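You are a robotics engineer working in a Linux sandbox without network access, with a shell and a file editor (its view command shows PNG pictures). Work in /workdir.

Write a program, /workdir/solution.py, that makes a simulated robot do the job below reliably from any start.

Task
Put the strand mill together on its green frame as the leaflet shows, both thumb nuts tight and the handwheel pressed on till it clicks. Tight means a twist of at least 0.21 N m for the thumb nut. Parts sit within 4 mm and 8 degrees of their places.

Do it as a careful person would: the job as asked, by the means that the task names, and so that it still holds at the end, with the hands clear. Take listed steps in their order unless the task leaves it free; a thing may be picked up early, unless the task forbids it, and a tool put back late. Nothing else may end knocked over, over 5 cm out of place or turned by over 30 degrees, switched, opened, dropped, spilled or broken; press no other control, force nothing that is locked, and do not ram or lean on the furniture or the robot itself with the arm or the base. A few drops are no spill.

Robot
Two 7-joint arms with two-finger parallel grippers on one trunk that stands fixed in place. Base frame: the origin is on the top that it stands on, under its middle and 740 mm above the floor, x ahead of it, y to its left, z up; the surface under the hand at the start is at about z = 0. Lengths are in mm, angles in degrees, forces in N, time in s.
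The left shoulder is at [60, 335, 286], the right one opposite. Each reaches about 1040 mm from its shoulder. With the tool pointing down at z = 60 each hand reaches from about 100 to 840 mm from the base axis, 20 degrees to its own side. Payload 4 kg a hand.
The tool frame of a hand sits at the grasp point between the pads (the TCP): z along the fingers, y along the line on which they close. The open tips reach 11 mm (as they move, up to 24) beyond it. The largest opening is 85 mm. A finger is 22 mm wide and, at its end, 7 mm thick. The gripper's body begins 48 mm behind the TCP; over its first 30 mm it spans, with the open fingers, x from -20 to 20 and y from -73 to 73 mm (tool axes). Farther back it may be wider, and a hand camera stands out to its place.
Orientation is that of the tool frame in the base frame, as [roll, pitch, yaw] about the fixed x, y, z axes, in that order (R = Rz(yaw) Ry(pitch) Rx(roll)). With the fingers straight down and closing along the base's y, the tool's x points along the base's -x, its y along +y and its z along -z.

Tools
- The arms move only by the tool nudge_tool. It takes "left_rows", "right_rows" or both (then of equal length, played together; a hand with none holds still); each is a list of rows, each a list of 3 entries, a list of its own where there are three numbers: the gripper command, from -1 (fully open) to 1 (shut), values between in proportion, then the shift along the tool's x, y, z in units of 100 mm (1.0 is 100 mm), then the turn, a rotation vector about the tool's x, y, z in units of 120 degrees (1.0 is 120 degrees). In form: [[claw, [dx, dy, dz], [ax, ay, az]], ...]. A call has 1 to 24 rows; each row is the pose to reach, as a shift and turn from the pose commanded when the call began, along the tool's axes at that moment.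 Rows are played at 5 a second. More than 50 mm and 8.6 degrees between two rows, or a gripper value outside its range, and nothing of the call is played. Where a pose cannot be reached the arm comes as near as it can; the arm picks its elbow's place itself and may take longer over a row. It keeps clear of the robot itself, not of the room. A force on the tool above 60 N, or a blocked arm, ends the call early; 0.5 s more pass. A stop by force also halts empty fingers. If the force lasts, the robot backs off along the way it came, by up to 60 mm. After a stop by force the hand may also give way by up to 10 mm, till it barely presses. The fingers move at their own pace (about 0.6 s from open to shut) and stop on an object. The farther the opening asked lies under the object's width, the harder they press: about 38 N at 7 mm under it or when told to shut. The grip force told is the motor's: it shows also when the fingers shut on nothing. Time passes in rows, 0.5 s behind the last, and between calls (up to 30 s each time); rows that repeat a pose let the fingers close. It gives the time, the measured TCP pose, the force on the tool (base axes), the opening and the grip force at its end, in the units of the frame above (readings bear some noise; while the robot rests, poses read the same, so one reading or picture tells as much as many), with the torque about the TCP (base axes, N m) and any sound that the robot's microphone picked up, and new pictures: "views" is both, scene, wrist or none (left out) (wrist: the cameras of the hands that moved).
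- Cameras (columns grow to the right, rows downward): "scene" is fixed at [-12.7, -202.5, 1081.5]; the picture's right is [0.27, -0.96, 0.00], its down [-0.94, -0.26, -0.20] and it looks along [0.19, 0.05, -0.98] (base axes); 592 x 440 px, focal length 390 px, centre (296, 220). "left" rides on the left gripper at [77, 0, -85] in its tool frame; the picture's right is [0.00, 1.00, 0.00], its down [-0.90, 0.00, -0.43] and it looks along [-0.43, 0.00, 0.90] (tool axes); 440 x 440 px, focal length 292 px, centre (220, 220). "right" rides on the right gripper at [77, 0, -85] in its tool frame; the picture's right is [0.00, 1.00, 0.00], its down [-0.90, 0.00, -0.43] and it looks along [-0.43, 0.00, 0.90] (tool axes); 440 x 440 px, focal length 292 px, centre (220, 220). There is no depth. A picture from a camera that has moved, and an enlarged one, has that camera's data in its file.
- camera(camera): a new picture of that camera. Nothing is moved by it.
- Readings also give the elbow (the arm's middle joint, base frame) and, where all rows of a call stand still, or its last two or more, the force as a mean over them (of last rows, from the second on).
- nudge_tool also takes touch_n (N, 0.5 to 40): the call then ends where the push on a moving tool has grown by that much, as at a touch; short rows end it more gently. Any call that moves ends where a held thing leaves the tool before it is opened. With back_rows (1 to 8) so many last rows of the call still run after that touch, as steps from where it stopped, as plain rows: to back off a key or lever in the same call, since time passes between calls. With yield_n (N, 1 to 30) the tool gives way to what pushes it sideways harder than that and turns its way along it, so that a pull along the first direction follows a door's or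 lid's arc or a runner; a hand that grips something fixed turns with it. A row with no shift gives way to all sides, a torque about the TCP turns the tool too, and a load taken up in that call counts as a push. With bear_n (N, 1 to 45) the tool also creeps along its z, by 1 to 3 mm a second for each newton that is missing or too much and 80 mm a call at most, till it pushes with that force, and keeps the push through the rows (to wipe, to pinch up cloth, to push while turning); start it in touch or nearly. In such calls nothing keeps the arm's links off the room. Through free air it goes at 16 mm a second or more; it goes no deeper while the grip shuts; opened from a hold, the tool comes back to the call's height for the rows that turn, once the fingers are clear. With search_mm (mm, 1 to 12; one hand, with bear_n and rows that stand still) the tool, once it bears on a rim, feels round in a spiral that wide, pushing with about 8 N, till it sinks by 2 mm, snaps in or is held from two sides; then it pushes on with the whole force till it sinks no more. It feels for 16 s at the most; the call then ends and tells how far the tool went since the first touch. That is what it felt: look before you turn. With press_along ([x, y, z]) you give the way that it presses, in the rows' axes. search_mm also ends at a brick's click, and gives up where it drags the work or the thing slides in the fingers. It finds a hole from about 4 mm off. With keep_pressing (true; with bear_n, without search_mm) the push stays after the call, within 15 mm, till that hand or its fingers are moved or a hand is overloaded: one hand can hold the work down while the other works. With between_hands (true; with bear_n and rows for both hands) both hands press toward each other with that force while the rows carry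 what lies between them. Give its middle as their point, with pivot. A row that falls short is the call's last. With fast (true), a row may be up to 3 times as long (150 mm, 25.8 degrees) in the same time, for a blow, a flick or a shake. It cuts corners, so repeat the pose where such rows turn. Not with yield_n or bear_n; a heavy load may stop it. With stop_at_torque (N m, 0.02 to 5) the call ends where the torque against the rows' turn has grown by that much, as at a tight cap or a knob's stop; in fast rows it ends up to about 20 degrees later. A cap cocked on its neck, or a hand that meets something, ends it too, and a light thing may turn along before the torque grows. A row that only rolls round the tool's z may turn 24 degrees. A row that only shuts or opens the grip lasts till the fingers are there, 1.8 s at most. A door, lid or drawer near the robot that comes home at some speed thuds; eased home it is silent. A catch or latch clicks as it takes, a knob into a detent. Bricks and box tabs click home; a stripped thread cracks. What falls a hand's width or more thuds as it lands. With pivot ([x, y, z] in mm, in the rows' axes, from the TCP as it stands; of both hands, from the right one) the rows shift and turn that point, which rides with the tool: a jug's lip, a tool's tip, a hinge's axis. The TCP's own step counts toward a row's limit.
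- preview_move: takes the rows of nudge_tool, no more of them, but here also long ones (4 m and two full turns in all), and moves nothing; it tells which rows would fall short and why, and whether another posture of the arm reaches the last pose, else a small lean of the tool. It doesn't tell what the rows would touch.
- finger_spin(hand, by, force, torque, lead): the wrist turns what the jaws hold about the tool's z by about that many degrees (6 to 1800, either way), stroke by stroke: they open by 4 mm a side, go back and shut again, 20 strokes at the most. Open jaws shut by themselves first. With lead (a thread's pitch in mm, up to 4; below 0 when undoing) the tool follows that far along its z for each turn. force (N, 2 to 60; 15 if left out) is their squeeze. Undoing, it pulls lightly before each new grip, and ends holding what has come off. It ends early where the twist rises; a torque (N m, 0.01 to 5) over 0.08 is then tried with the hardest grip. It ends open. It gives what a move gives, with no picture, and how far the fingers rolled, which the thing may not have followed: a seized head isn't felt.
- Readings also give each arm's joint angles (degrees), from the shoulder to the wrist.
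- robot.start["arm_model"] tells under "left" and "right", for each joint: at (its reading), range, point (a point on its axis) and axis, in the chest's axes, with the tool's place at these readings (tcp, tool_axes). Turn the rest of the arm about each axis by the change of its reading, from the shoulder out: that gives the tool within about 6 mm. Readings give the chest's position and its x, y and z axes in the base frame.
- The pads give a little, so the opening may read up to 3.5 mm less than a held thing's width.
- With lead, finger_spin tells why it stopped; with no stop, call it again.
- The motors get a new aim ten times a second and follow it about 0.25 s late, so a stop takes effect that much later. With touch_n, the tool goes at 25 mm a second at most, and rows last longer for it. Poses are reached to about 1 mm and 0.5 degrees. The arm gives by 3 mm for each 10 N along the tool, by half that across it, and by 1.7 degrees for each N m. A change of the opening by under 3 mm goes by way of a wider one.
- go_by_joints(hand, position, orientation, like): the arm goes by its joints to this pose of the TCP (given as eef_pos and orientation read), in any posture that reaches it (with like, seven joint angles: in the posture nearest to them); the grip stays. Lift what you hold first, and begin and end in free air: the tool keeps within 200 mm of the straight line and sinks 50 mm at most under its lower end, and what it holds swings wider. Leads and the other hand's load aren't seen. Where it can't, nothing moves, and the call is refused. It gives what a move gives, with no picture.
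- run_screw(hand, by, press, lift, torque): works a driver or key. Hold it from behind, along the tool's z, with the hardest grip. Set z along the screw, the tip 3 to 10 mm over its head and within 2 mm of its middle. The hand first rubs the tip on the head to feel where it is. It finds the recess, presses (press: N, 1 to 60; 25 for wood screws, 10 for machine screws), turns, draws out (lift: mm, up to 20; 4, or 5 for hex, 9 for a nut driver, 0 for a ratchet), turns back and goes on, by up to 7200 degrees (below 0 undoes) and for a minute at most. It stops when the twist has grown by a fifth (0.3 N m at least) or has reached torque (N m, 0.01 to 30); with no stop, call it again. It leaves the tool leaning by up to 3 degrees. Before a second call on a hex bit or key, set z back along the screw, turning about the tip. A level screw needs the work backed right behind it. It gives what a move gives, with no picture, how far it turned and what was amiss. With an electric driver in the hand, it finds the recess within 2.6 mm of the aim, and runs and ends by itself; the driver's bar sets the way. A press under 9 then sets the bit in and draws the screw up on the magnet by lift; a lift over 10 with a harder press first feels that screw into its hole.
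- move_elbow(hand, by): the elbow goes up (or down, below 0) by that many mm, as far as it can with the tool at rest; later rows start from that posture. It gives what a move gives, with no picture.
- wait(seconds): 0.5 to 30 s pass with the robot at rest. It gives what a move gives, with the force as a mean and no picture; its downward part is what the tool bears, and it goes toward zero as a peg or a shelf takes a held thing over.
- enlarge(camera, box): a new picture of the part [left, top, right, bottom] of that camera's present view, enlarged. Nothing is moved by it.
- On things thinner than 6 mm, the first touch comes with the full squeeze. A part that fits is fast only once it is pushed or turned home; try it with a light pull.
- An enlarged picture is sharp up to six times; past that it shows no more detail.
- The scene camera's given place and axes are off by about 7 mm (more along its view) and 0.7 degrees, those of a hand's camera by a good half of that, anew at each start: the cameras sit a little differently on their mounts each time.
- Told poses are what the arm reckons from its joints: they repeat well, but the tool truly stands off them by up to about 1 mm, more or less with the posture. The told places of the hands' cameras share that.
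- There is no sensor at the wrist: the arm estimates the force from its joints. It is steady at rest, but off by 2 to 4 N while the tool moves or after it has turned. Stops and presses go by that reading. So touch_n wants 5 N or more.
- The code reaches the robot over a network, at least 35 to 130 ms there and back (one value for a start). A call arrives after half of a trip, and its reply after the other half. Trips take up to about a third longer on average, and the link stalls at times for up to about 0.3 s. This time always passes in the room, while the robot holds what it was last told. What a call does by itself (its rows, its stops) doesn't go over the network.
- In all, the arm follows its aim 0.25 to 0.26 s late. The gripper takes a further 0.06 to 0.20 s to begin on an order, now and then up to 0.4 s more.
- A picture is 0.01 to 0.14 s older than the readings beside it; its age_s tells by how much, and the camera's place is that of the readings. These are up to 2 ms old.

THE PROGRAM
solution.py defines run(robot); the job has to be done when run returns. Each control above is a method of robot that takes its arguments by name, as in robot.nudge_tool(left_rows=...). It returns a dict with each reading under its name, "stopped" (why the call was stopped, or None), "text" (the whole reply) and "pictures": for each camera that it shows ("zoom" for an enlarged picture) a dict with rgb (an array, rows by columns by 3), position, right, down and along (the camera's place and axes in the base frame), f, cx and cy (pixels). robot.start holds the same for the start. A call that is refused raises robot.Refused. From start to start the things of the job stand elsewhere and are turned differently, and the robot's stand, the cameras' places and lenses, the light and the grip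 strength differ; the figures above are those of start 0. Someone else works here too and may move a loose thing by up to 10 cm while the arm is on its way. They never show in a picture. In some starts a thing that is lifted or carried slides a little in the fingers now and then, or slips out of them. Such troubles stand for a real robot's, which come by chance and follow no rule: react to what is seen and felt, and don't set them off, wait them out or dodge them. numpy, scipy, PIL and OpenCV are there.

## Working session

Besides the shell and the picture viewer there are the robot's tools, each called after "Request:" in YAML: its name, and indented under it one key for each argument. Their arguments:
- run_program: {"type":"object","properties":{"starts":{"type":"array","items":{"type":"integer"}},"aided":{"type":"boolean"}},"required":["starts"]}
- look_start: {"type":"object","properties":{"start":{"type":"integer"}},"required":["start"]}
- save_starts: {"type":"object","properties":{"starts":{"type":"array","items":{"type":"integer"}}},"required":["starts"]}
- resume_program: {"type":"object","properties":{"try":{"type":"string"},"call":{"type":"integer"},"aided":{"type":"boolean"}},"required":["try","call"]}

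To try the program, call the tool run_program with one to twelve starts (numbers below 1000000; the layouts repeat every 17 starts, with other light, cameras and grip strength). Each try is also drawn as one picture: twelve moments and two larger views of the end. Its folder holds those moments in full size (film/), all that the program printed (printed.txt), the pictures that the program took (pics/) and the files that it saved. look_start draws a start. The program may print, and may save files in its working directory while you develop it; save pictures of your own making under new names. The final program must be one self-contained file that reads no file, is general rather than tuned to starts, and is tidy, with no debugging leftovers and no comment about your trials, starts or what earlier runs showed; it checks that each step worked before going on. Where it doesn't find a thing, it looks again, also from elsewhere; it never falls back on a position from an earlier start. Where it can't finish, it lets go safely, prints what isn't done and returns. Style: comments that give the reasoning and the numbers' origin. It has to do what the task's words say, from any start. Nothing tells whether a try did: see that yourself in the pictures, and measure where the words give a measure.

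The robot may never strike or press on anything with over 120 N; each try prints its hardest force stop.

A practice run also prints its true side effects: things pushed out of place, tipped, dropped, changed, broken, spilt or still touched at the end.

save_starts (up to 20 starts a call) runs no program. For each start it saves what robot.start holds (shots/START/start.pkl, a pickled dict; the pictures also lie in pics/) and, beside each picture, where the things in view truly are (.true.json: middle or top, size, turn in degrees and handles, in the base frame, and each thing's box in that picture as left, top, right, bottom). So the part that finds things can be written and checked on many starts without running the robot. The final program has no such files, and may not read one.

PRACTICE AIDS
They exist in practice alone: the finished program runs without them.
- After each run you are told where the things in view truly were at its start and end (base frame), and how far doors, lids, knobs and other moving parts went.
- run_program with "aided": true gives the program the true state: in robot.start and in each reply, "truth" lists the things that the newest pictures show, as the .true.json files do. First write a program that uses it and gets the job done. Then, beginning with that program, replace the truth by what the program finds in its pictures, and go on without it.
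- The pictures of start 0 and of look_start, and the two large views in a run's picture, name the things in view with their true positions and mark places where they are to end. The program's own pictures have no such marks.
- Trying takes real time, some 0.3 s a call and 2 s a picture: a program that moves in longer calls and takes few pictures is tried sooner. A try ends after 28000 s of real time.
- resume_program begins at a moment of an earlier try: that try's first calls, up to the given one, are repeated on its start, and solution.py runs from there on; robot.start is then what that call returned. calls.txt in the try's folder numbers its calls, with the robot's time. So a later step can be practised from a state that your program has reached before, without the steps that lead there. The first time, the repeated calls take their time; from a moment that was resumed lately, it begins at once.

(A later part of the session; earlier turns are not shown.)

```bash
cd /workdir && cat src/30_vision.py
```

```text
# ---------------------------------------------------------------------------
# Seeing. Metal takes any colour from its surroundings, so colour only proposes
# places; what a thing is and how it lies is decided by fitting its edges.
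# ---------------------------------------------------------------------------

class View:
    """A picture, the pose of its camera (x right, y down, z along) and the solids in front of it."""

    def __init__(self, picture, told, mount, covers):
        self.rgb = np.asarray(picture["rgb"])
        self.f, self.centre = picture["f"], np.array([picture["cx"], picture["cy"]]) - 0.5
        self.told, self.pose = told, told @ mount
        self.covers = list(covers)
        self.smooth = cv2.GaussianBlur(self.rgb.astype(np.float32), (0, 0), 0.9)

    @property
    def eye(self):
        return self.pose[:3, 3]

    def project(self, points):
        local = (points - self.eye) @ self.pose[:3, :3]
        return self.centre + self.f * local[..., :2] / np.maximum(local[..., 2:], 1)

    def rays(self, pixels):
        flat = (np.asarray(pixels) - self.centre) / self.f
        return np.concatenate([flat, np.ones_like(flat[..., :1])], -1) @ self.pose[:3, :3].T

    def on_plane(self, pixels, height):
        rays = self.rays(pixels)
        return self.eye + rays * (height - self.eye[2]) / np.minimum(rays[..., 2:], -1e-3)

    def shows(self, points, others=()):
        pixels = self.project(points)
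        shown = ((pixels > 3) & (pixels < np.array(self.rgb.shape[1::-1]) - 4)).all(-1)
        for solid in [*self.covers, *others]:
            shown &= ~solid.hides(self.eye, points, 0.8)
        return shown


def sample(image, pixels):
    pixels = pixels.astype(np.float32)
    return cv2.remap(image, pixels[..., 0], pixels[..., 1], cv2.INTER_LINEAR, borderMode=cv2.BORDER_REPLICATE)


def match_edges(shape, pose, view, reach, others=()):
    """Look up to reach mm across each visible edge of the model for an edge in the picture.

    Gives the model points, the directions in which they were compared, how many mm the picture's
    edge lies that way, and how distinct it is (0 where there is none, up to 1).
    """
    points, tangents, shown = shape.outline(apply(inverse(pose), view.eye))
    points, tangents = apply(pose, points[shown]), tangents[shown] @ pose[:3, :3].T
    across = np.cross(tangents, unit(points - view.eye))
    shown = view.shows(points, others) & (np.linalg.norm(across, axis=1) > 0.3)
    points, tangents, across = points[shown], tangents[shown], unit(across[shown])
    if not len(points):
        return points, across, np.zeros(0), np.zeros(0)
    pixels = view.project(points)
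    along = unit(view.project(points + tangents) - pixels)
    normal = along[:, ::-1] * [1, -1]
    scale = ((view.project(points + across) - pixels) * normal).sum(1)
    span = max(reach * np.abs(scale).mean(), 1.5)
    steps = np.arange(-np.ceil(span) - 2, np.ceil(span) + 3)
    line = pixels[:, None] + steps[:, None] * normal[:, None]
    profile = sum(sample(view.smooth, line + k * along[:, None]) for k in (-2, 0, 2)) / 3
    slope = np.linalg.norm(profile[:, 2:] - profile[:, :-2], axis=2) / 2
    before, here, after = slope[:, :-2], slope[:, 1:-1], slope[:, 2:]
    # Grain and wood figure stay under 2.5 grey levels a pixel; glints must not outvote plain edges.
    strength = np.where((here >= before) & (here > after) & (here > 2.5), here / (here + 8), 0)
    best = np.arange(len(points)), (strength * np.exp(-(steps[2:-2] / span) ** 2)).argmax(1)
    bend = np.minimum(before[best] - 2 * here[best] + after[best], -1e-3)
    offset = steps[2:-2][best[1]] + np.clip((before[best] - after[best]) / (2 * bend), -0.5, 0.5)
    return points, across, offset / scale, strength[best]


def edge_weights(offset, strength, reach):
    return strength / (1 + (offset / (0.3 * reach)) ** 2)


def levers(points, across, origin):
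    """How far each point moves across its edge for a shift, and for a turn about the origin."""
    return np.hstack([across, np.cross(points - origin, across)])


EDGE_NOISE = 0.5    # mm for one sample; more than the scatter, since neighbours err alike


def stiffness(slack):
    """Weights that hold a pose to within (mm, mm, mm, degrees, degrees, degrees)."""
    return np.diag(1 / np.r_[slack[:3], np.radians(slack[3:])] ** 2)


def fit(shape, pose, views, reach, slack, axes=np.eye(3), others=()):
    """Move a shape till its edges lie on those in the views. The slack counts along the given axes."""
    basis = np.kron(np.eye(2), axes)
    prior, moved = basis @ stiffness(slack) @ basis.T, np.zeros(6)
    for span in np.r_[reach, np.geomspace(reach, 1.0, 7), 1.0]:
        normal, pull = prior.copy(), -prior @ moved
        for view in views:
            points, across, offset, strength = match_edges(shape, pose, view, span, others)
            rates = levers(points, across, pose[:3, 3])
            weight = edge_weights(offset, strength, span) / (EDGE_NOISE * span) ** 2
            normal += rates.T @ (rates * weight[:, None])
            pull += rates.T @ (weight * offset)
        step = np.linalg.solve(normal, pull)
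        pose, moved = nudged(pose, step), moved + step
    return pose


def agreement(shape, pose, view, others=()):
    """How many mm of the shape's visible edges the picture confirms, and how many it does not."""
    points, across, offset, strength = match_edges(shape, pose, view, 1.0, others)
    if not len(points):
        return 0.0, 1.0
    mm_per_pixel = np.linalg.norm(pose[:3, 3] - view.eye) / view.f
    flat = view.project(points) * mm_per_pixel
    # Samples that crowd together in the picture share their say.
    crowd = np.maximum(0, 1 - np.linalg.norm(flat[:, None] - flat, axis=2) / shape.spacing).sum(1)
    hit = (strength > 0) & (np.abs(offset) < max(0.45, mm_per_pixel))
    return shape.spacing * (hit / crowd).sum(), shape.spacing * (~hit / crowd).sum()


def share_seen(shape, pose, view, others=()):
    confirmed, missing = agreement(shape, pose, view, others)
    return confirmed / (confirmed + missing)


def fit_mount(frame, views):
    """Where the frame stands as one arm has it, and how that arm's camera truly sits, from views from all sides.

    Each view may also be off by what the arm misjudges of its own pose (0.5 mm, 0.1 degrees).
    """
    slacks = [(30, 30, 1, 0.2, 0.2, 10), (4, 4, 5, 0.6, 0.6, 0.6)] + [(0.5,) * 3 + (0.1,) * 3] * len(views)
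    prior = np.diag(np.concatenate([np.diag(stiffness(slack)) for slack in slacks]))
    moved = np.zeros((len(slacks), 6))
    # Each view is first matched on its own, since they still disagree by several mm.
    matched = []
    for view in views:
        own = fit(FRAME, frame, [view], 10, (8, 8, 8, 0.7, 0.7, 3))
        points, across, offset, strength = match_edges(FRAME, own, view, 1.0)
        weight = edge_weights(offset, strength, 1.0) / EDGE_NOISE ** 2 * (share_seen(FRAME, own, view) > 0.4)
        # The picture's edge and the eye span a plane, in which the frame's point has to lie.
        sight = points - view.eye
        planes = unit(across - offset[:, None] * sight / (sight ** 2).sum(1, keepdims=True))
        matched.append((apply(inverse(own), points), planes @ view.pose[:3, :3], weight))
    for _ in range(4):
        normal, pull = prior.copy(), -prior @ moved.ravel()
        for k, (view, (points, planes, weight)) in enumerate(zip(views, matched), 2):
            camera = nudged(view.told @ nudged(np.eye(4), moved[1]), moved[k])
            points, across = apply(nudged(frame, moved[0]), points), planes @ camera[:3, :3].T
            rates = np.zeros((len(points), len(slacks), 6))
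            rates[:, 0] = levers(points, across, frame[:3, 3])
            rates[:, k] = -levers(points, across, camera[:3, 3])
            rates[:, 1] = rates[:, k] @ np.kron(np.eye(2), camera[:3, :3])
            rates = rates.reshape(len(points), moved.size)
            normal += rates.T @ (rates * weight[:, None])
            pull += rates.T @ (weight * ((camera[:3, 3] - points) * across).sum(1))
        moved += np.linalg.solve(normal, pull).reshape(-1, 6)
    return nudged(frame, moved[0]), nudged(np.eye(4), moved[1])


def colour_classes(view):
    """Masks of the picture's pixels by colour, judged against the table's own wood in this light."""
    logs = np.log(view.smooth + 6)
    tint = np.diff(logs, axis=2)        # log(green / red), log(blue / green)
    woody = (np.abs(tint - [-0.32, -0.5]) < [0.22, 0.3]).all(2) & (view.smooth[..., 0] > 50)
    wood, light = (np.median(tint[woody], 0), np.median(logs[woody, 1])) if woody.any() else (np.array([-0.25, -0.37]), 4.8)
    depth = tint @ wood / (wood @ wood)             # 1 for wood, 0 for grey
    hue = tint @ unit(wood[::-1] * [-1, 1])         # 0 for wood, more for yellow and green, less for red
    green = (tint[..., 0] > 0.1) & (tint[..., 1] < -0.07)
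    red = (hue < -0.2) & (tint[..., 1] > -0.35)
    grey = (depth < 0.45) & ~green & ~red
    brass = ((hue > 0.12) & (depth > 0.7) | (depth > 1.75)) & ~green & ~red
    dark = logs[..., 1] < light - 0.35
    return {"green": green, "red": red, "brass": brass, "black": grey & dark, "pale": grey & ~dark,
            "wood": ~(green | red | brass | grey)}


def silhouette(view, solids, grow=0.0):
    """Mask of the pixels that these solids take up."""
    mask = np.zeros(view.rgb.shape[:2], np.uint8)
    for solid in solids:
        points = solid.grown(grow).skin(np.clip(solid.half.min() / 2, 6, 40) + grow / 2)
        points = points[apply(inverse(view.pose), points)[:, 2] > 10]
        if len(points) > 2:
            cv2.fillConvexPoly(mask, cv2.convexHull(view.project(points).round().astype(np.int32)), 1)
    return mask > 0


def rough_poses(kind, view, own_colour, point, floor, spread):
    """The best matches of a kind, in every way it can lie on a floor of that height, within spread mm of a point."""
    cell = np.clip(kind.radius / 32, 0.8, 1.4)      # mm; fine enough for a roller's ribs
    zoom = np.linalg.norm(point - view.eye) / view.f / cell
    small, own_colour = (cv2.resize(image.astype(np.float32), None, fx=zoom, fy=zoom, interpolation=cv2.INTER_AREA)
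                         for image in (view.smooth, own_colour))
    gx, gy = (cv2.Sobel(small, -1, *order, scale=1 / 8) for order in ((1, 0), (0, 1)))
    xx, xy, yy = (gx * gx).sum(2), (gx * gy).sum(2), (gy * gy).sum(2)
    slope, direction = np.sqrt(xx + yy), np.arctan2(2 * xy, xx - yy) / 2
    reach, bins = int(spread / cell), 12
    # One layer for each direction of edge and one for colour. A plain surface, or another colour, counts against.
    layers = [cv2.GaussianBlur(slope / (slope + 10) * np.cos(direction - k * np.pi / bins) ** 6, (0, 0), 0.7)
              for k in range(bins)] + [0.25 * own_colour]
    layers = np.pad(np.array(layers, np.float32), ((0, 0), (reach, reach), (reach, reach))) - 0.15
    windows = np.lib.stride_tricks.sliding_window_view(layers, (2 * reach + 1,) * 2, (1, 2))
    stride = max(1, round(2.2 * cell / kind.shape.spacing))
    body = kind.skin[::1 + len(kind.skin) // 40] - kind.middle

    def tally(layer, pixels, weights):
        u, v = np.clip(np.round((pixels + 0.5) * zoom - 0.5).astype(int), 0, np.array(small.shape[1::-1]) - 1).T
        return np.tensordot(weights.astype(np.float32), windows[layer, v, u], 1)

    found = []
    for roll, lean in kind.rests:
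        rest = spin(Y, lean) @ spin(X, roll)
        height = floor - ((kind.skin - kind.middle) @ rest[2]).min()
        centre = view.on_plane(view.project(point), height)
        upright_round = kind.axis is not None and abs(rest[2] @ kind.axis) > 0.99
        # One step in yaw moves the part's ends by three cells.
        axes = spin(Z, np.arange(0, 1 if upright_round else 360, np.degrees(3 * cell / kind.radius))) @ rest
        points, tangents, shown = kind.shape.outline((view.eye - centre) @ axes + kind.middle, stride)
        best = []
        for turned, own, seen in zip(axes, points, shown):
            own = (own[seen] - kind.middle) @ turned.T + centre
            pixels = view.project(own)
            way = view.project(own + tangents[seen] @ turned.T) - pixels
            lengths = np.linalg.norm(way, axis=1)
            score = (tally(np.round(np.arctan2(way[:, 0], -way[:, 1]) / np.pi * bins).astype(int) % bins, pixels, lengths)
                     + tally(bins, view.project(body @ turned.T + centre), np.full(len(body), lengths.sum() / len(body))))
            offset = (np.array(np.unravel_index(score.argmax(), score.shape))[::-1] - reach) / zoom
            place = view.on_plane(view.project(centre) + offset, height)
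            best.append((score.max(), pose_of(place - turned @ kind.middle, turned)))
        best.sort(key=lambda match: -match[0])
        # The runner-up that points another way is kept too: ends and sides are easily mixed up.
        found += best[:1] + [match for match in best if gap(match[1], best[0][1])[1] > 60][:1]
    return [pose for _, pose in sorted(found, key=lambda match: -match[0])[:10]]


LOOSE = (10, 10, 6, 8, 8, 8)    # slack for a part of which only a rough pose is known


def identify(view, point, floor, kinds, spread, others=()):
    """The kind and pose of the part near a point, or None if none of these kinds lies there."""
    classes = colour_classes(view)
    foreign = ~(classes["wood"] | classes["green"])
    colours = {kind: np.any([classes[name] for name in kind.colours], 0) for kind in kinds}
    hidden = silhouette(view, view.covers)

    def judged(kind, pose):
        """(score, whether it is good enough, kind, pose)"""
        confirmed, missing = agreement(kind.shape, pose, view, others)
        inside = silhouette(view, kind.shape.at(pose)) & ~hidden
        around = silhouette(view, kind.shape.at(pose), 4) & ~inside & ~hidden
        filled, spilt = colours[kind][inside].sum() / max(inside.sum(), 1), foreign[around].sum() / max(around.sum(), 1)
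        score = (confirmed - missing) * filled * (1 - spilt / 2)
        trace("hypothesis", kind.name, pose, confirmed, missing, filled, spilt, score)
        return score, confirmed > max(kind.sure * (confirmed + missing), 4 * kind.radius) and filled > 0.4, kind, pose

    matches = [judged(kind, fit(kind.shape, pose, [view], 2.5, LOOSE, others=others))
               for kind in kinds for pose in rough_poses(kind, view, colours[kind], point, floor, spread)]
    _, _, kind, pose = max(matches, key=lambda match: match[0])
    # Turned end for end or upside down on the spot, it differs only in what tells the two ways apart.
    flips = [pose] + [pose @ turn(axis, 180) for axis in (X, Z)]
    _, good, kind, pose = max((judged(kind, flip) for flip in flips), key=lambda match: match[0])
    # What a finger or the picture's border cuts off could be just that.
    return (kind, pose) if good and view.shows(apply(pose, kind.skin)).mean() > 0.97 else None


def triangulate(kind, poses, views):
    """One pose from those found in several views; each is trusted across its line of sight, but little along it."""
    first, normal, pull = poses[0] @ pose_of(kind.middle), np.zeros((6, 6)), np.zeros(6)
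    for pose, view in zip(poses, views):
        pose = kind.nearest_twin(pose, poses[0]) @ pose_of(kind.middle)
        basis = np.kron(np.eye(2), axes_along(pose[:3, 3] - view.eye, X))
        weight = basis @ stiffness((0.7, 0.7, 2.0, 1.5, 1.5, 0.4)) @ basis.T
        normal += weight
        pull += weight @ np.r_[pose[:3, 3] - first[:3, 3], np.radians(rotvec(pose @ inverse(first)))]
    return nudged(first, np.linalg.solve(normal, pull)) @ pose_of(-kind.middle)


class Map:
    """The table top from above, in cells of 3 mm, pieced together from views (rows: x, columns: y)."""

    CELL = 3.0
    GRID = np.stack(np.meshgrid(np.arange(-120, 720, CELL), np.arange(-900, 960, CELL), [0.0], indexing="ij"), -1)[:, :, 0]

    def __init__(self, views, height):
        pixels = [view.project(self.GRID + height * Z) for view in views]
        seen = [cv2.remap((~silhouette(view, view.covers, 4)).astype(np.float32), p.astype(np.float32), None,
                          cv2.INTER_NEAREST) for view, p in zip(views, pixels)]
        count = np.maximum(sum(seen), 1)
        classes = [colour_classes(view) for view in views]
        self.share = {name: sum(s * sample(own[name].astype(np.float32), p) for own, p, s in zip(classes, pixels, seen)) / count
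                      for name in classes[0]}
        # Sharp steps, per direction in steps of 10 degrees; the wood's figure is soft and drops out.
        self.steps = np.zeros((18, *count.shape), np.float32)
        for view, p, s in zip(views, pixels, seen):
            logs = np.log(sample(view.smooth, p) + 6)
            gx, gy = np.gradient(logs - cv2.GaussianBlur(logs, (0, 0), 1.5), axis=(0, 1))
            for k, way in enumerate(spin(Z, np.arange(0, 180, 10)) @ X):
                step = np.linalg.norm(gx * way[0] + gy * way[1], axis=2) - np.linalg.norm(gy * way[0] - gx * way[1], axis=2)
                self.steps[k] += cv2.erode(s, np.ones((5, 5))) * step / (np.abs(step) + 0.04) / count

    def best_place(self, terms, yaws, near=None, within=np.inf):
        """The level pose with the best score. terms(yaw) gives (layer, weight, x limits, y limits) of patches."""
        allowed = True if near is None else np.linalg.norm((self.GRID - near)[..., :2], axis=2) < within
        best, best_score = None, -np.inf
        for yaw in yaws:
            score = 0
            for layer, weight, xs, ys in terms(yaw):
                corners = np.array([(xs[i], ys[j]) for i, j in ((0, 0), (0, 1), (1, 1), (1, 0))]) @ spin(Z, yaw)[:2, :2].T
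                half = int(np.abs(corners).max() / self.CELL) + 2
                patch = np.zeros((2 * half + 1,) * 2, np.float32)
                cv2.fillConvexPoly(patch, (corners[:, ::-1] / self.CELL + half).round().astype(np.int32), 1)
                score = score + cv2.filter2D(layer, -1, weight * patch / patch.sum(), borderType=cv2.BORDER_CONSTANT)
            score = np.where(allowed, score, -np.inf)
            if score.max() > best_score:
                best, best_score = pose_of(self.GRID.reshape(-1, 3)[score.argmax()], spin(Z, yaw)), score.max()
        return best, best_score

    def find_frame(self):
        """The green rectangle with wood before and behind it; its front is the side towards the robot."""
        (x, y), green = BASE_SIZE / 2, self.share["green"]
        pose, score = self.best_place(lambda _: [(green, 2, (-x, x), (-y, y)), (green, -2, (-x - 20, x + 20), (-y - 20, y + 20))],
                                      range(-90, 90, 3))
        trace("frame", pose, score)
        return pose if score > 0.4 else None

    def find_leaflet(self, frame):
        """The middle of the 420 mm line where the white card meets the wood, behind the frame."""
        card = self.share["pale"] + self.share["black"] - self.share["wood"]
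        pose, score = self.best_place(lambda _: [(card, 1, (0, 15), (-210, 210)), (card, -0.7, (-15, 0), (-210, 210)),
                                                 (card, -0.15, (-6, 6), (213, 240)), (card, -0.15, (-6, 6), (-240, -213))],
                                      range(-36, 37, 2), frame[:3, 3] + 230 * X, 250)
        trace("leaflet", pose, score)
        return pose if score > 0.8 else None

    def find_board(self, size, near):
        """A wooden board on the wooden table, by the sharp steps along its four sides."""
        x, y = np.array(size) / 2

        def sides(yaw):
            ends, flanks = self.steps[round(yaw / 10) % 18], self.steps[round(yaw / 10 + 9) % 18]
            return [term for s in (-1, 1) for term in ((ends, 1, (s * x, s * x), (-y, y)), (flanks, 1, (-x, x), (s * y, s * y)))]

        pose, score = self.best_place(sides, np.arange(-45, 45, 1.5), near, 170)
        trace("board", pose, score)
        return pose
```

```bash
cd /workdir && cat src/40_arm.py src/60_grips.py
```

```text
# ---------------------------------------------------------------------------
# The arms.
# ---------------------------------------------------------------------------

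class Trouble(Exception):
    """A step did not go as planned; it may be tried again."""


FULL_OPENING = 85.0
PARKED = np.array([-60.0, 5, 0, 92, 0, 83, 0])      # hand 350 mm up, out to the arm's own side
LINK_RADIUS = 50.0
CAMERA = shift(77, 0, -85) @ turn(Z, 90) @ turn(X, -25.5)     # where a hand's camera is meant to sit, in tool axes
# The robot's mast: foot, neck, bracket and the pole that leans back by 10 degrees.
MAST = [rod((0, 0, 0), (0, 0, 52), 53), cuboid((-38, 38), (-36, 36), (50, 115)),
        cuboid((-145, 60), (-28, 28), (108, 142)), rod((-15, 0, 140), (-165, 0, 1000), 22)]


def tip_reach(width):
    """How far the fingertips reach beyond the TCP: they swing on 57 mm links, from 11 to 24 mm."""
    return np.sqrt(57.0 ** 2 - (width / 2 - 6) ** 2) - 32.9


@functools.lru_cache(None)
def hand_solids(width):
    """The gripper with its camera at this opening, in tool axes."""
    tip, inner = tip_reach(width), width / 2
    solids = [cuboid((-13, 13), (-22, 22), (-70, -47)), cuboid((-13, 13), (-44, 44), (-100, -62)),
              rod((0, 0, -97), (0, 0, -200), 41), cuboid((-59, -33), (-20, 20), (-123, -79)),
              Solid((15, 18, 14), shift(85, 0, -99) @ turn(Y, -26)), cuboid((35, 85), (-45, 45), (-162, -112))]
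    for side in (-1, 1):
        solids += [cuboid((-11, 11), (side * inner, side * (inner + 7.5)), (tip - 38, tip)),
                   cuboid((-8, 8), (side * (inner + 7), side * (inner + 13.5)), (tip - 38, tip - 5)),
                   cuboid((-19.5, 19.5), (side * 7, side * 20), (-88, -57))]
        knuckle, elbow = (0, side * (inner + 8), tip - 36), (0, side * (inner + 31), tip - 46)
        for a, b, half_x in (((0, side * 13, -77), knuckle, 17), (knuckle, elbow, 13), (elbow, (0, side * 65, tip - 92), 13)):
            a, b = np.array(a), np.array(b)
            solids.append(Solid((half_x, 7, np.linalg.norm(b - a) / 2 + 6), pose_of((a + b) / 2, axes_along(b - a, X))))
    return solids


@functools.lru_cache(None)
def hand_skin(width):
    """Points on the hand; close enough near the fingers that no 8 mm post slips between them."""
    return np.vstack([s.skin(8.0 if s.pose[2, 3] > -75 else 20.0) for s in hand_solids(width)])


def pointing_down(yaw):
    """Tool axes with the fingers straight down and the camera out towards this heading."""
    return axes_along(-Z, spin(Z, yaw) @ X)


class Chain:
    """The kinematics of one arm, from the robot's own arm model wound back to zero readings."""

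    def __init__(self, model, chest):
        pose, points, axes = chest, [], []
        for axis, point, reading in zip(model["axis"], np.array(model["point"]), model["at"]):
            axis = unit(np.array(axis))
            points.append(apply(pose, point))
            axes.append(pose[:3, :3] @ axis)
            pose = pose @ pose_of(point) @ turn(axis, -reading) @ pose_of(-point)
        self.points, self.axes = np.array(points), np.array(axes)
        self.tool = pose @ pose_of(model["tcp"], Rotation.from_matrix(np.transpose(model["tool_axes"])).as_matrix())
        self.low, self.high = np.transpose(model["range"])
        self.shoulder = np.r_[self.points[0, :2], self.points[1, 2]]

    def forward(self, joints):
        """For each row of joint angles: the joints' points and axes, and the tool's pose."""
        joints = np.atleast_2d(joints)
        poses, points, axes = np.tile(np.eye(4), (len(joints), 1, 1)), [], []
        for point, axis, angles in zip(self.points, self.axes, joints.T):
            points.append(poses[:, :3, :3] @ point + poses[:, :3, 3])
            axes.append(poses[:, :3, :3] @ axis)
            poses[:, :3, :3] = poses[:, :3, :3] @ spin(axis, angles)
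            poses[:, :3, 3] = points[-1] - poses[:, :3, :3] @ point
        return np.stack(points, 1), np.stack(axes, 1), poses @ self.tool

    def follow(self, joints, target):
        """The nearest postures that put the tool at the target, and which of them got there."""
        for _ in range(4):
            points, axes, tool = self.forward(joints)
            # 300 mm of shift weigh as much as a radian of turn.
            miss = np.hstack([(target[:3, 3] - tool[:, :3, 3]) / 300,
                              Rotation.from_matrix(target[:3, :3] @ tool[:, :3, :3].swapaxes(1, 2)).as_rotvec()])
            rates = np.concatenate([np.cross(axes, tool[:, None, :3, 3] - points) / 300, axes], 2)
            step = rates @ np.linalg.solve(rates.swapaxes(1, 2) @ rates + 1e-4 * np.eye(6), miss[..., None])
            joints = joints + np.degrees(step[..., 0])
        return joints, np.linalg.norm(miss, axis=1) < 1 / 300

    def spare(self, joints):
        """Degrees left to the nearer end of each joint."""
        return np.minimum(joints - self.low, self.high - joints)

    def postures(self, target):
        """Elbow-up postures for a tool pose, with the elbow swung to either side and the wrist either way over."""
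        upper, fore, hand = np.diff(np.r_[self.points[[1, 3, 5], 2], self.tool[2, 3]])
        wrist = target[:3, 3] - hand * target[:3, 2] - self.shoulder
        span = np.linalg.norm(wrist)
        if not 235 < span < upper + fore - 8:     # the elbow folds to 145 degrees, and is kept from stretching
            return np.zeros((0, 7))
        axes = axes_along(wrist, Z)
        lift = np.degrees(np.arccos((upper ** 2 + span ** 2 - fore ** 2) / (2 * upper * span)))
        elbow = spin(Z, np.arange(-48, 49, 12)) @ spin(Y, lift) @ Z @ axes.T

        def bearings(v):
            return np.degrees(np.arctan2(v[:, 1], v[:, 0])), np.degrees(np.arccos(np.clip(v[:, 2], -1, 1)))

        q1, q2 = bearings(elbow)
        arm = spin(Z, q1) @ spin(Y, q2)
        q3, q4 = bearings(np.einsum("nij,ni->nj", arm, (wrist - upper * elbow) / fore))
        rest = (arm @ spin(Z, q3) @ spin(Y, q4)).swapaxes(1, 2) @ target[:3, :3] @ self.tool[:3, :3].T
        q5, q6 = bearings(rest[:, :, 2])
        joints = np.column_stack([q1, q2, q3, q4, q5, q6, bearings(rest[:, 2] * [-1, 1, 1])[0]])
        back = np.abs(q3) > 90      # an elbow behind the shoulder is reached by leaning back, not by turning round
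        joints[back] = joints[back] * [1, -1, 1, 1, 1, 1, 1] + [180, 0, 180, 0, 0, 0, 0]
        joints = np.vstack([joints, joints * [1, 1, 1, 1, 1, -1, 1] + [0, 0, 0, 0, 180, 0, 180]])
        joints, there = self.follow((joints * np.sign(self.axes.sum(1)) + 180) % 360 - 180, target)
        return joints[there & (self.spare(joints).min(1) > 2)]

    def links(self, joints):
        """Points along the middle of the arm, from half way up the upper arm to the hand's root."""
        shoulder, elbow, wrist, flange = self.forward(joints)[0][0, [1, 3, 5, 6]]
        return np.vstack([np.linspace((shoulder + elbow) / 2, elbow, 5), np.linspace(elbow, wrist, 8),
                          np.linspace(wrist, (wrist + 2 * flange) / 3, 4)])


class Arm:
    """One arm with its gripper and camera. Poses given to it are those of the tool in the base frame."""

    def __init__(self, robot, name, readings):
        self.robot, self.name, self.readings = robot, name, readings
        chest = pose_of(readings["chest position"], Rotation.from_matrix(np.transpose(readings["chest axes"])).as_matrix())
        self.chain = Chain(readings["arm_model"][name], chest)
        self.focal_length, self.picture_size = readings["pictures"][name]["f"], len(readings["pictures"][name]["rgb"])
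        self.mount = np.eye(4)      # how the camera truly sits, against what is told
        self.aim = self.pose        # rows count from the commanded pose, so that is kept track of
        self.opening = FULL_OPENING
        self.held = None            # the part in the fingers ...
        self.hold = None            # ... its pose in tool axes ...
        self.pinch = None           # ... and the opening at which the fingers stopped on it

    def read(self, what):
        return np.array(self.readings[f"{self.name}_{what}"], float)

    @property
    def pose(self):
        return pose_of(self.read("eef_pos"), Rotation.from_euler("xyz", self.read("orientation"), degrees=True).as_matrix())

    @property
    def joints(self):
        return self.read("joint angles")

    @property
    def width(self):
        return float(self.read("grip_width"))

    def is_holding(self):
        return self.held is not None and self.width > 5

    def column(self):
        """The arm's fixed foot, up to over the shoulder."""
        return rod(self.chain.shoulder * [1, 1, 0], self.chain.shoulder + 50 * Z, LINK_RADIUS)

    def solids(self, joints):
        """The whole arm in a posture: foot, three links and a drum round the hand."""
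        points, _, tool = self.chain.forward(joints)
        points = points[0, [1, 3, 5, 6]]
        links = [rod(a - 40 * unit(b - a), b + 40 * unit(b - a), LINK_RADIUS) for a, b in zip(points, points[1:])]
        return [self.column(), *links, rod((0, 0, 25), (0, 0, -170), 100).at(tool[0])]

    def play(self, targets, **options):
        """One row for each target pose. Gives the robot's reply."""
        steps = [inverse(self.aim) @ target for target in targets]
        claw = 1 - 2 * self.opening / FULL_OPENING
        rows = [[claw, (step[:3, 3] / 100).tolist(), (rotvec(step) / 120).tolist()] for step in steps]
        try:
            reply = self.robot.nudge_tool(**{f"{self.name}_rows": rows}, **options)
        except self.robot.Refused as refusal:
            raise Trouble(f"a move was refused: {refusal}") from None
        self.readings.update(reply)
        self.settle(None if reply["stopped"] or "bear_n" in options else targets[-1])
        return reply

    def settle(self, target):
        """Reckon the commanded pose, which is not told. Joints that stick leave the measured one up to 1 mm off it."""
        self.aim = self.pose if target is None or gap(self.pose, target)[0] > 1.6 else between(target, self.pose, 0.4)

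    def slide(self, target, step=25.0, **options):
        """Go straight to the target by so many mm a row. Gives the reason if it stopped on the way."""
        distance, angle = gap(self.aim, target)
        count = int(np.ceil(max(distance / step, angle / 6, 1)))
        targets = [between(self.aim, target, (k + 1) / count) for k in range(count)]
        for first in range(0, count, 24):
            stopped = self.play(targets[first:first + 24], **options)["stopped"]
            if stopped:
                return stopped
        return None

    def swing(self, joints):
        """Go by the joints to this posture. Gives the reason if it stopped on the way."""
        target = self.chain.forward(joints)[2][0]
        orientation = Rotation.from_matrix(target[:3, :3]).as_euler("xyz", degrees=True)
        try:
            reply = self.robot.go_by_joints(hand=self.name, position=target[:3, 3].tolist(),
                                            orientation=orientation.tolist(), like=joints.tolist())
        except self.robot.Refused as refusal:
            raise Trouble(f"a joint move was refused: {refusal}") from None
        self.readings.update(reply)
        self.settle(None if reply["stopped"] else target)
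        return reply["stopped"]

    def twirl(self, angle, torque):
        """Turn a nut between the fingers, which end open. Tells whether it took this torque."""
        limit = {"torque": torque} if torque else {}
        try:
            reply = self.robot.finger_spin(hand=self.name, by=angle, lead=float(np.sign(angle)) * THREAD_PITCH, **limit)
        except self.robot.Refused as refusal:
            raise Trouble(f"turning was refused: {refusal}") from None
        self.readings.update(reply)
        self.settle(None)
        self.opening = self.width
        return "torque asked" in (reply["stopped"] or "")

    def open_to(self, width):
        self.opening = float(np.clip(width, 0, FULL_OPENING))
        self.play([self.aim] * 2)

    def look(self, point=None, size=None):
        """A picture by the hand's camera; enlarged to so many mm round a point if one is given."""
        side = self.picture_size
        half = side / 2
        if point is not None:
            local = apply(inverse(self.pose @ CAMERA @ self.mount), point)
            scale = self.focal_length / max(local[2], 30)
            half = np.clip(scale * size / 2, side / 12, half)       # sharp up to six times
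        if half < side / 2:
            middle = np.clip(side / 2 + scale * local[:2], half, side - half)
            reply = self.robot.enlarge(camera=self.name, box=[int(round(v)) for v in (*(middle - half), *(middle + half))])
        else:
            reply = self.robot.camera(camera=self.name)
        self.readings.update(reply)
        # The camera's place is taken from the tool's, so that what is seen and what is commanded share one error.
        fingers = [s.at(self.pose) for s in hand_solids(round(self.width)) if s.pose[2, 3] > -85]
        return View(reply["pictures"]["zoom" if half < side / 2 else self.name], self.pose @ CAMERA, self.mount, fingers)

    def eyeing(self, point, distance, yaw, lean):
        """The tool pose that has the camera look at a point from this heading, leaning so far from upright."""
        out = spin(Z, yaw) @ X
        along = spin(np.cross(Z, out), lean) @ -Z
        right = pointing_down(yaw)[:, 1]
        return pose_of(point - distance * along, axes_along(along, right)) @ inverse(CAMERA)


# ---------------------------------------------------------------------------
# Choosing grips. One grip has to suit both where a part lies and where it goes.
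# ---------------------------------------------------------------------------

Grip = collections.namedtuple("Grip", "cost tool width")            # tool: its pose in the part's axes
Plan = collections.namedtuple("Plan", "arm part grip opening way")  # way: the part's poses on the way in
MAX_LEAN = 51.0     # enough to tip a part over by 90 degrees in one carry
HOVER = 100.0       # mm over a grip, where joint moves begin and end
RELEASE_GAP = 4.0   # mm by which each pad draws back to let go


@functools.lru_cache(None)
def grips_of(kind):
    """Every pinch, with the camera to either side, from every 5 degrees round it and to every depth."""
    grips = []
    for (point, closing, width), side, angle in itertools.product(kind.pinches, (1, -1), range(0, 360, 5)):
        z = spin(closing, angle) @ axes_along(closing, np.eye(3)[np.abs(closing).argmin()])[:, 0]
        axes = np.column_stack([np.cross(side * closing, z), side * closing, z])
        for bite in kind.bites:
            # Shallow grips hold less, and a part held off its middle or by its ends swivels more easily.
            cost = (kind.bites[0] - bite) / 3 + abs(point[0]) / 6 + (width > kind.pinches[0][2] + 20)
            grips.append(Grip(cost, pose_of(point + (bite - tip_reach(width)) * z, axes), width))
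    return grips


def lean_of(tool):
    return np.degrees(np.arccos(np.clip(-tool[2, 2], -1, 1)))


def backed_off(tool, by):
    """The tool raised by so much, as steeply as can be without moving along the line on which it closes."""
    return pose_of(by * axes_along(tool[:3, 1], Z)[:, 0]) @ tool


def sweep(poses, step):
    """Poses at most a step apart along straight moves through these."""
    counts = [int(gap(a, b)[0] / step) + 1 for a, b in zip(poses, poses[1:])]
    return [between(a, b, k / count) for a, b, count in zip(poses, poses[1:], counts) for k in range(count)] + poses[-1:]


def hand_fits(obstacles, tools, width):
    return all(obstacles.clearance(apply(tool, hand_skin(round(width))), 1.0) > 0 for tool in tools)


class Planner:
    """Plans the carrying of one part, among the other things as they now stand."""

    def __init__(self, bench, part):
        self.bench, self.part, self.kind = bench, part, part.kind
        self.around = {arm: bench.obstacles(arm, without=part) for arm in bench.arms}
        self.known = {}

    def taking(self, arm, tool, width):
        """(cost, opening) for coming down on a part with the tool at this pose, or None."""
        way = sweep([tool, backed_off(tool, HOVER)], 12)
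        if hand_fits(self.around[arm], way, width):
            # The wider the fingers come down, the less it matters if the part is a little off.
            for cost, spare in enumerate((9.0, 6.0, 3.5)):
                opening = min(width + 2 * spare, FULL_OPENING)
                if hand_fits(self.around[arm], way, opening):
                    posture = self.bench.posture_for(arm, [way[-1], tool], self.around[arm])
                    room = self.around[arm].clearance(apply(way[-1], hand_skin(round(opening))))
                    return posture and (cost + posture[0] / 8 + (30 - room) / 15, opening)
        return None

    def leaving(self, arm, tools, width):
        """The cost of taking the tool in through these poses and opening it there, or None."""
        if not all(hand_fits(self.around[arm], tools[-1:], width + 2 * spare) for spare in (0, RELEASE_GAP)):
            return None
        posture = (hand_fits(self.around[arm], sweep(tools[::-1], 12), width + 2 * RELEASE_GAP)
                   and self.bench.posture_for(arm, tools, self.around[arm]))
        return (posture[0] / 8,) if posture else None

    def recall(self, check, arm, tools, width):
        key = (check.__name__, arm, (np.round(tools, 2) + 0.0).tobytes(), width)
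            self.known[key] = check(arm, tools, width)

    def carry(self, pose, ways, lean):
        """The best plan to take the part from this pose and bring it in by one of the ways, or None."""
        grips = [(grip.cost + lean_of(pose @ grip.tool) / 15, grip) for grip in grips_of(self.kind)
                 if lean_of(pose @ grip.tool) < MAX_LEAN]
        options = [(cost + extra + tilt / 8, grip, way) for cost, grip in grips for extra, way in ways
                   if (tilt := lean_of(way[-1] @ grip.tool)) < lean + 0.5]
        best, best_cost = None, np.inf
        for cost, grip, way in sorted(options, key=lambda option: option[0]):
            if cost >= best_cost:
                break
            for arm in self.bench.arms:
                take = self.recall(self.taking, arm, pose @ grip.tool, grip.width)
                leave = take and self.recall(self.leaving, arm, [step @ grip.tool for step in way], grip.width)
                if leave and cost + take[0] + leave[0] < best_cost:
                    best, best_cost = Plan(arm, self.part, grip, take[1], way), cost + take[0] + leave[0]
        trace("plan", self.kind.name, best and (best.arm.name, best.grip.tool, best.grip.width, best.opening), best_cost, len(options))
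        return best

    def free_spots(self):
        """Points on the table or a board with room for the part and the hand, well apart, the best first."""
        bench, radius = self.bench, self.kind.radius
        spots = Map.GRID[::4, ::4][bench.bare[::4, ::4] > radius + 60]
        # A spot is either wholly on a board or clear of it.
        flat = Obstacles([Solid(board.half + [0, 0, 500], board.pose) for board in bench.boards]).distances(spots).min(0)
        spots = (spots + np.outer(flat < 0, BOARD_TOP * Z))[np.abs(flat) > radius + 6]
        # The mill is kept clear with the room that the wheel and its hand need on the right.
        busy = [cuboid((-65, 65), (-150, 105), (0, 130)).at(bench.frame), *bench.mill(self.part), *bench.cradles,
                *[s.grown(45) for s in MAST + [arm.column() for arm in bench.arms] + bench.backdrop + bench.clutter]]
        room = Obstacles(busy).distances(spots + 10 * Z).min(0) - radius
        stretch = sum(np.maximum(0, np.abs(np.linalg.norm((spots - arm.chain.shoulder)[:, :2], axis=1) - 460) - 180)
                      for arm in bench.arms)
        chosen = []
        for k in np.argsort(stretch / 8 + np.linalg.norm(spots - bench.frame[:3, 3], axis=1) / 20 - np.minimum(room, 40)):
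            if room[k] > 15 and all(np.linalg.norm(spots[k] - spot) > 70 for spot in chosen):
                chosen.append(spots[k])
        return chosen[:8]

    def ways_down(self, spot, rest):
        """The ways to set the part down on a spot in this rest, turned every 30 degrees."""
        height = -((self.kind.skin - self.kind.middle) @ rest[2]).min()
        poses = [pose_of(spot + height * Z - axes @ self.kind.middle, axes) for axes in spin(Z, np.arange(0, 360, 30)) @ rest]
        return [(0, [shift(z=HOVER) @ pose, pose]) for pose in poses]

    def stopover(self, seat):
        """A plan to set the part down where it can be taken to its seat, or at least lies more nearly right."""
        kind, ways = self.kind, seat.ways(self.bench.frame)
        spots = self.free_spots()
        for rest in sorted(kind.flat_rests(), key=lambda rest: kind.tip_over(rest, seat.place)):
            left = kind.tip_over(rest, seat.place)
            if left > max(kind.tip_over(self.part.pose, seat.place) - 20, 1):
                break
            for spot in spots:
                downs = self.ways_down(spot, rest)
                while plan := self.carry(self.part.pose, [(cost, [step @ twin for step in way])
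                                                          for cost, way in downs for twin in kind.twins], MAX_LEAN):
                    if left > 1 or self.carry(plan.way[-1], ways, seat.lean):
                        return plan
                    downs = [down for down in downs
                             if not any(np.allclose(down[1][-1] @ twin, plan.way[-1]) for twin in kind.twins)]
        return None
```

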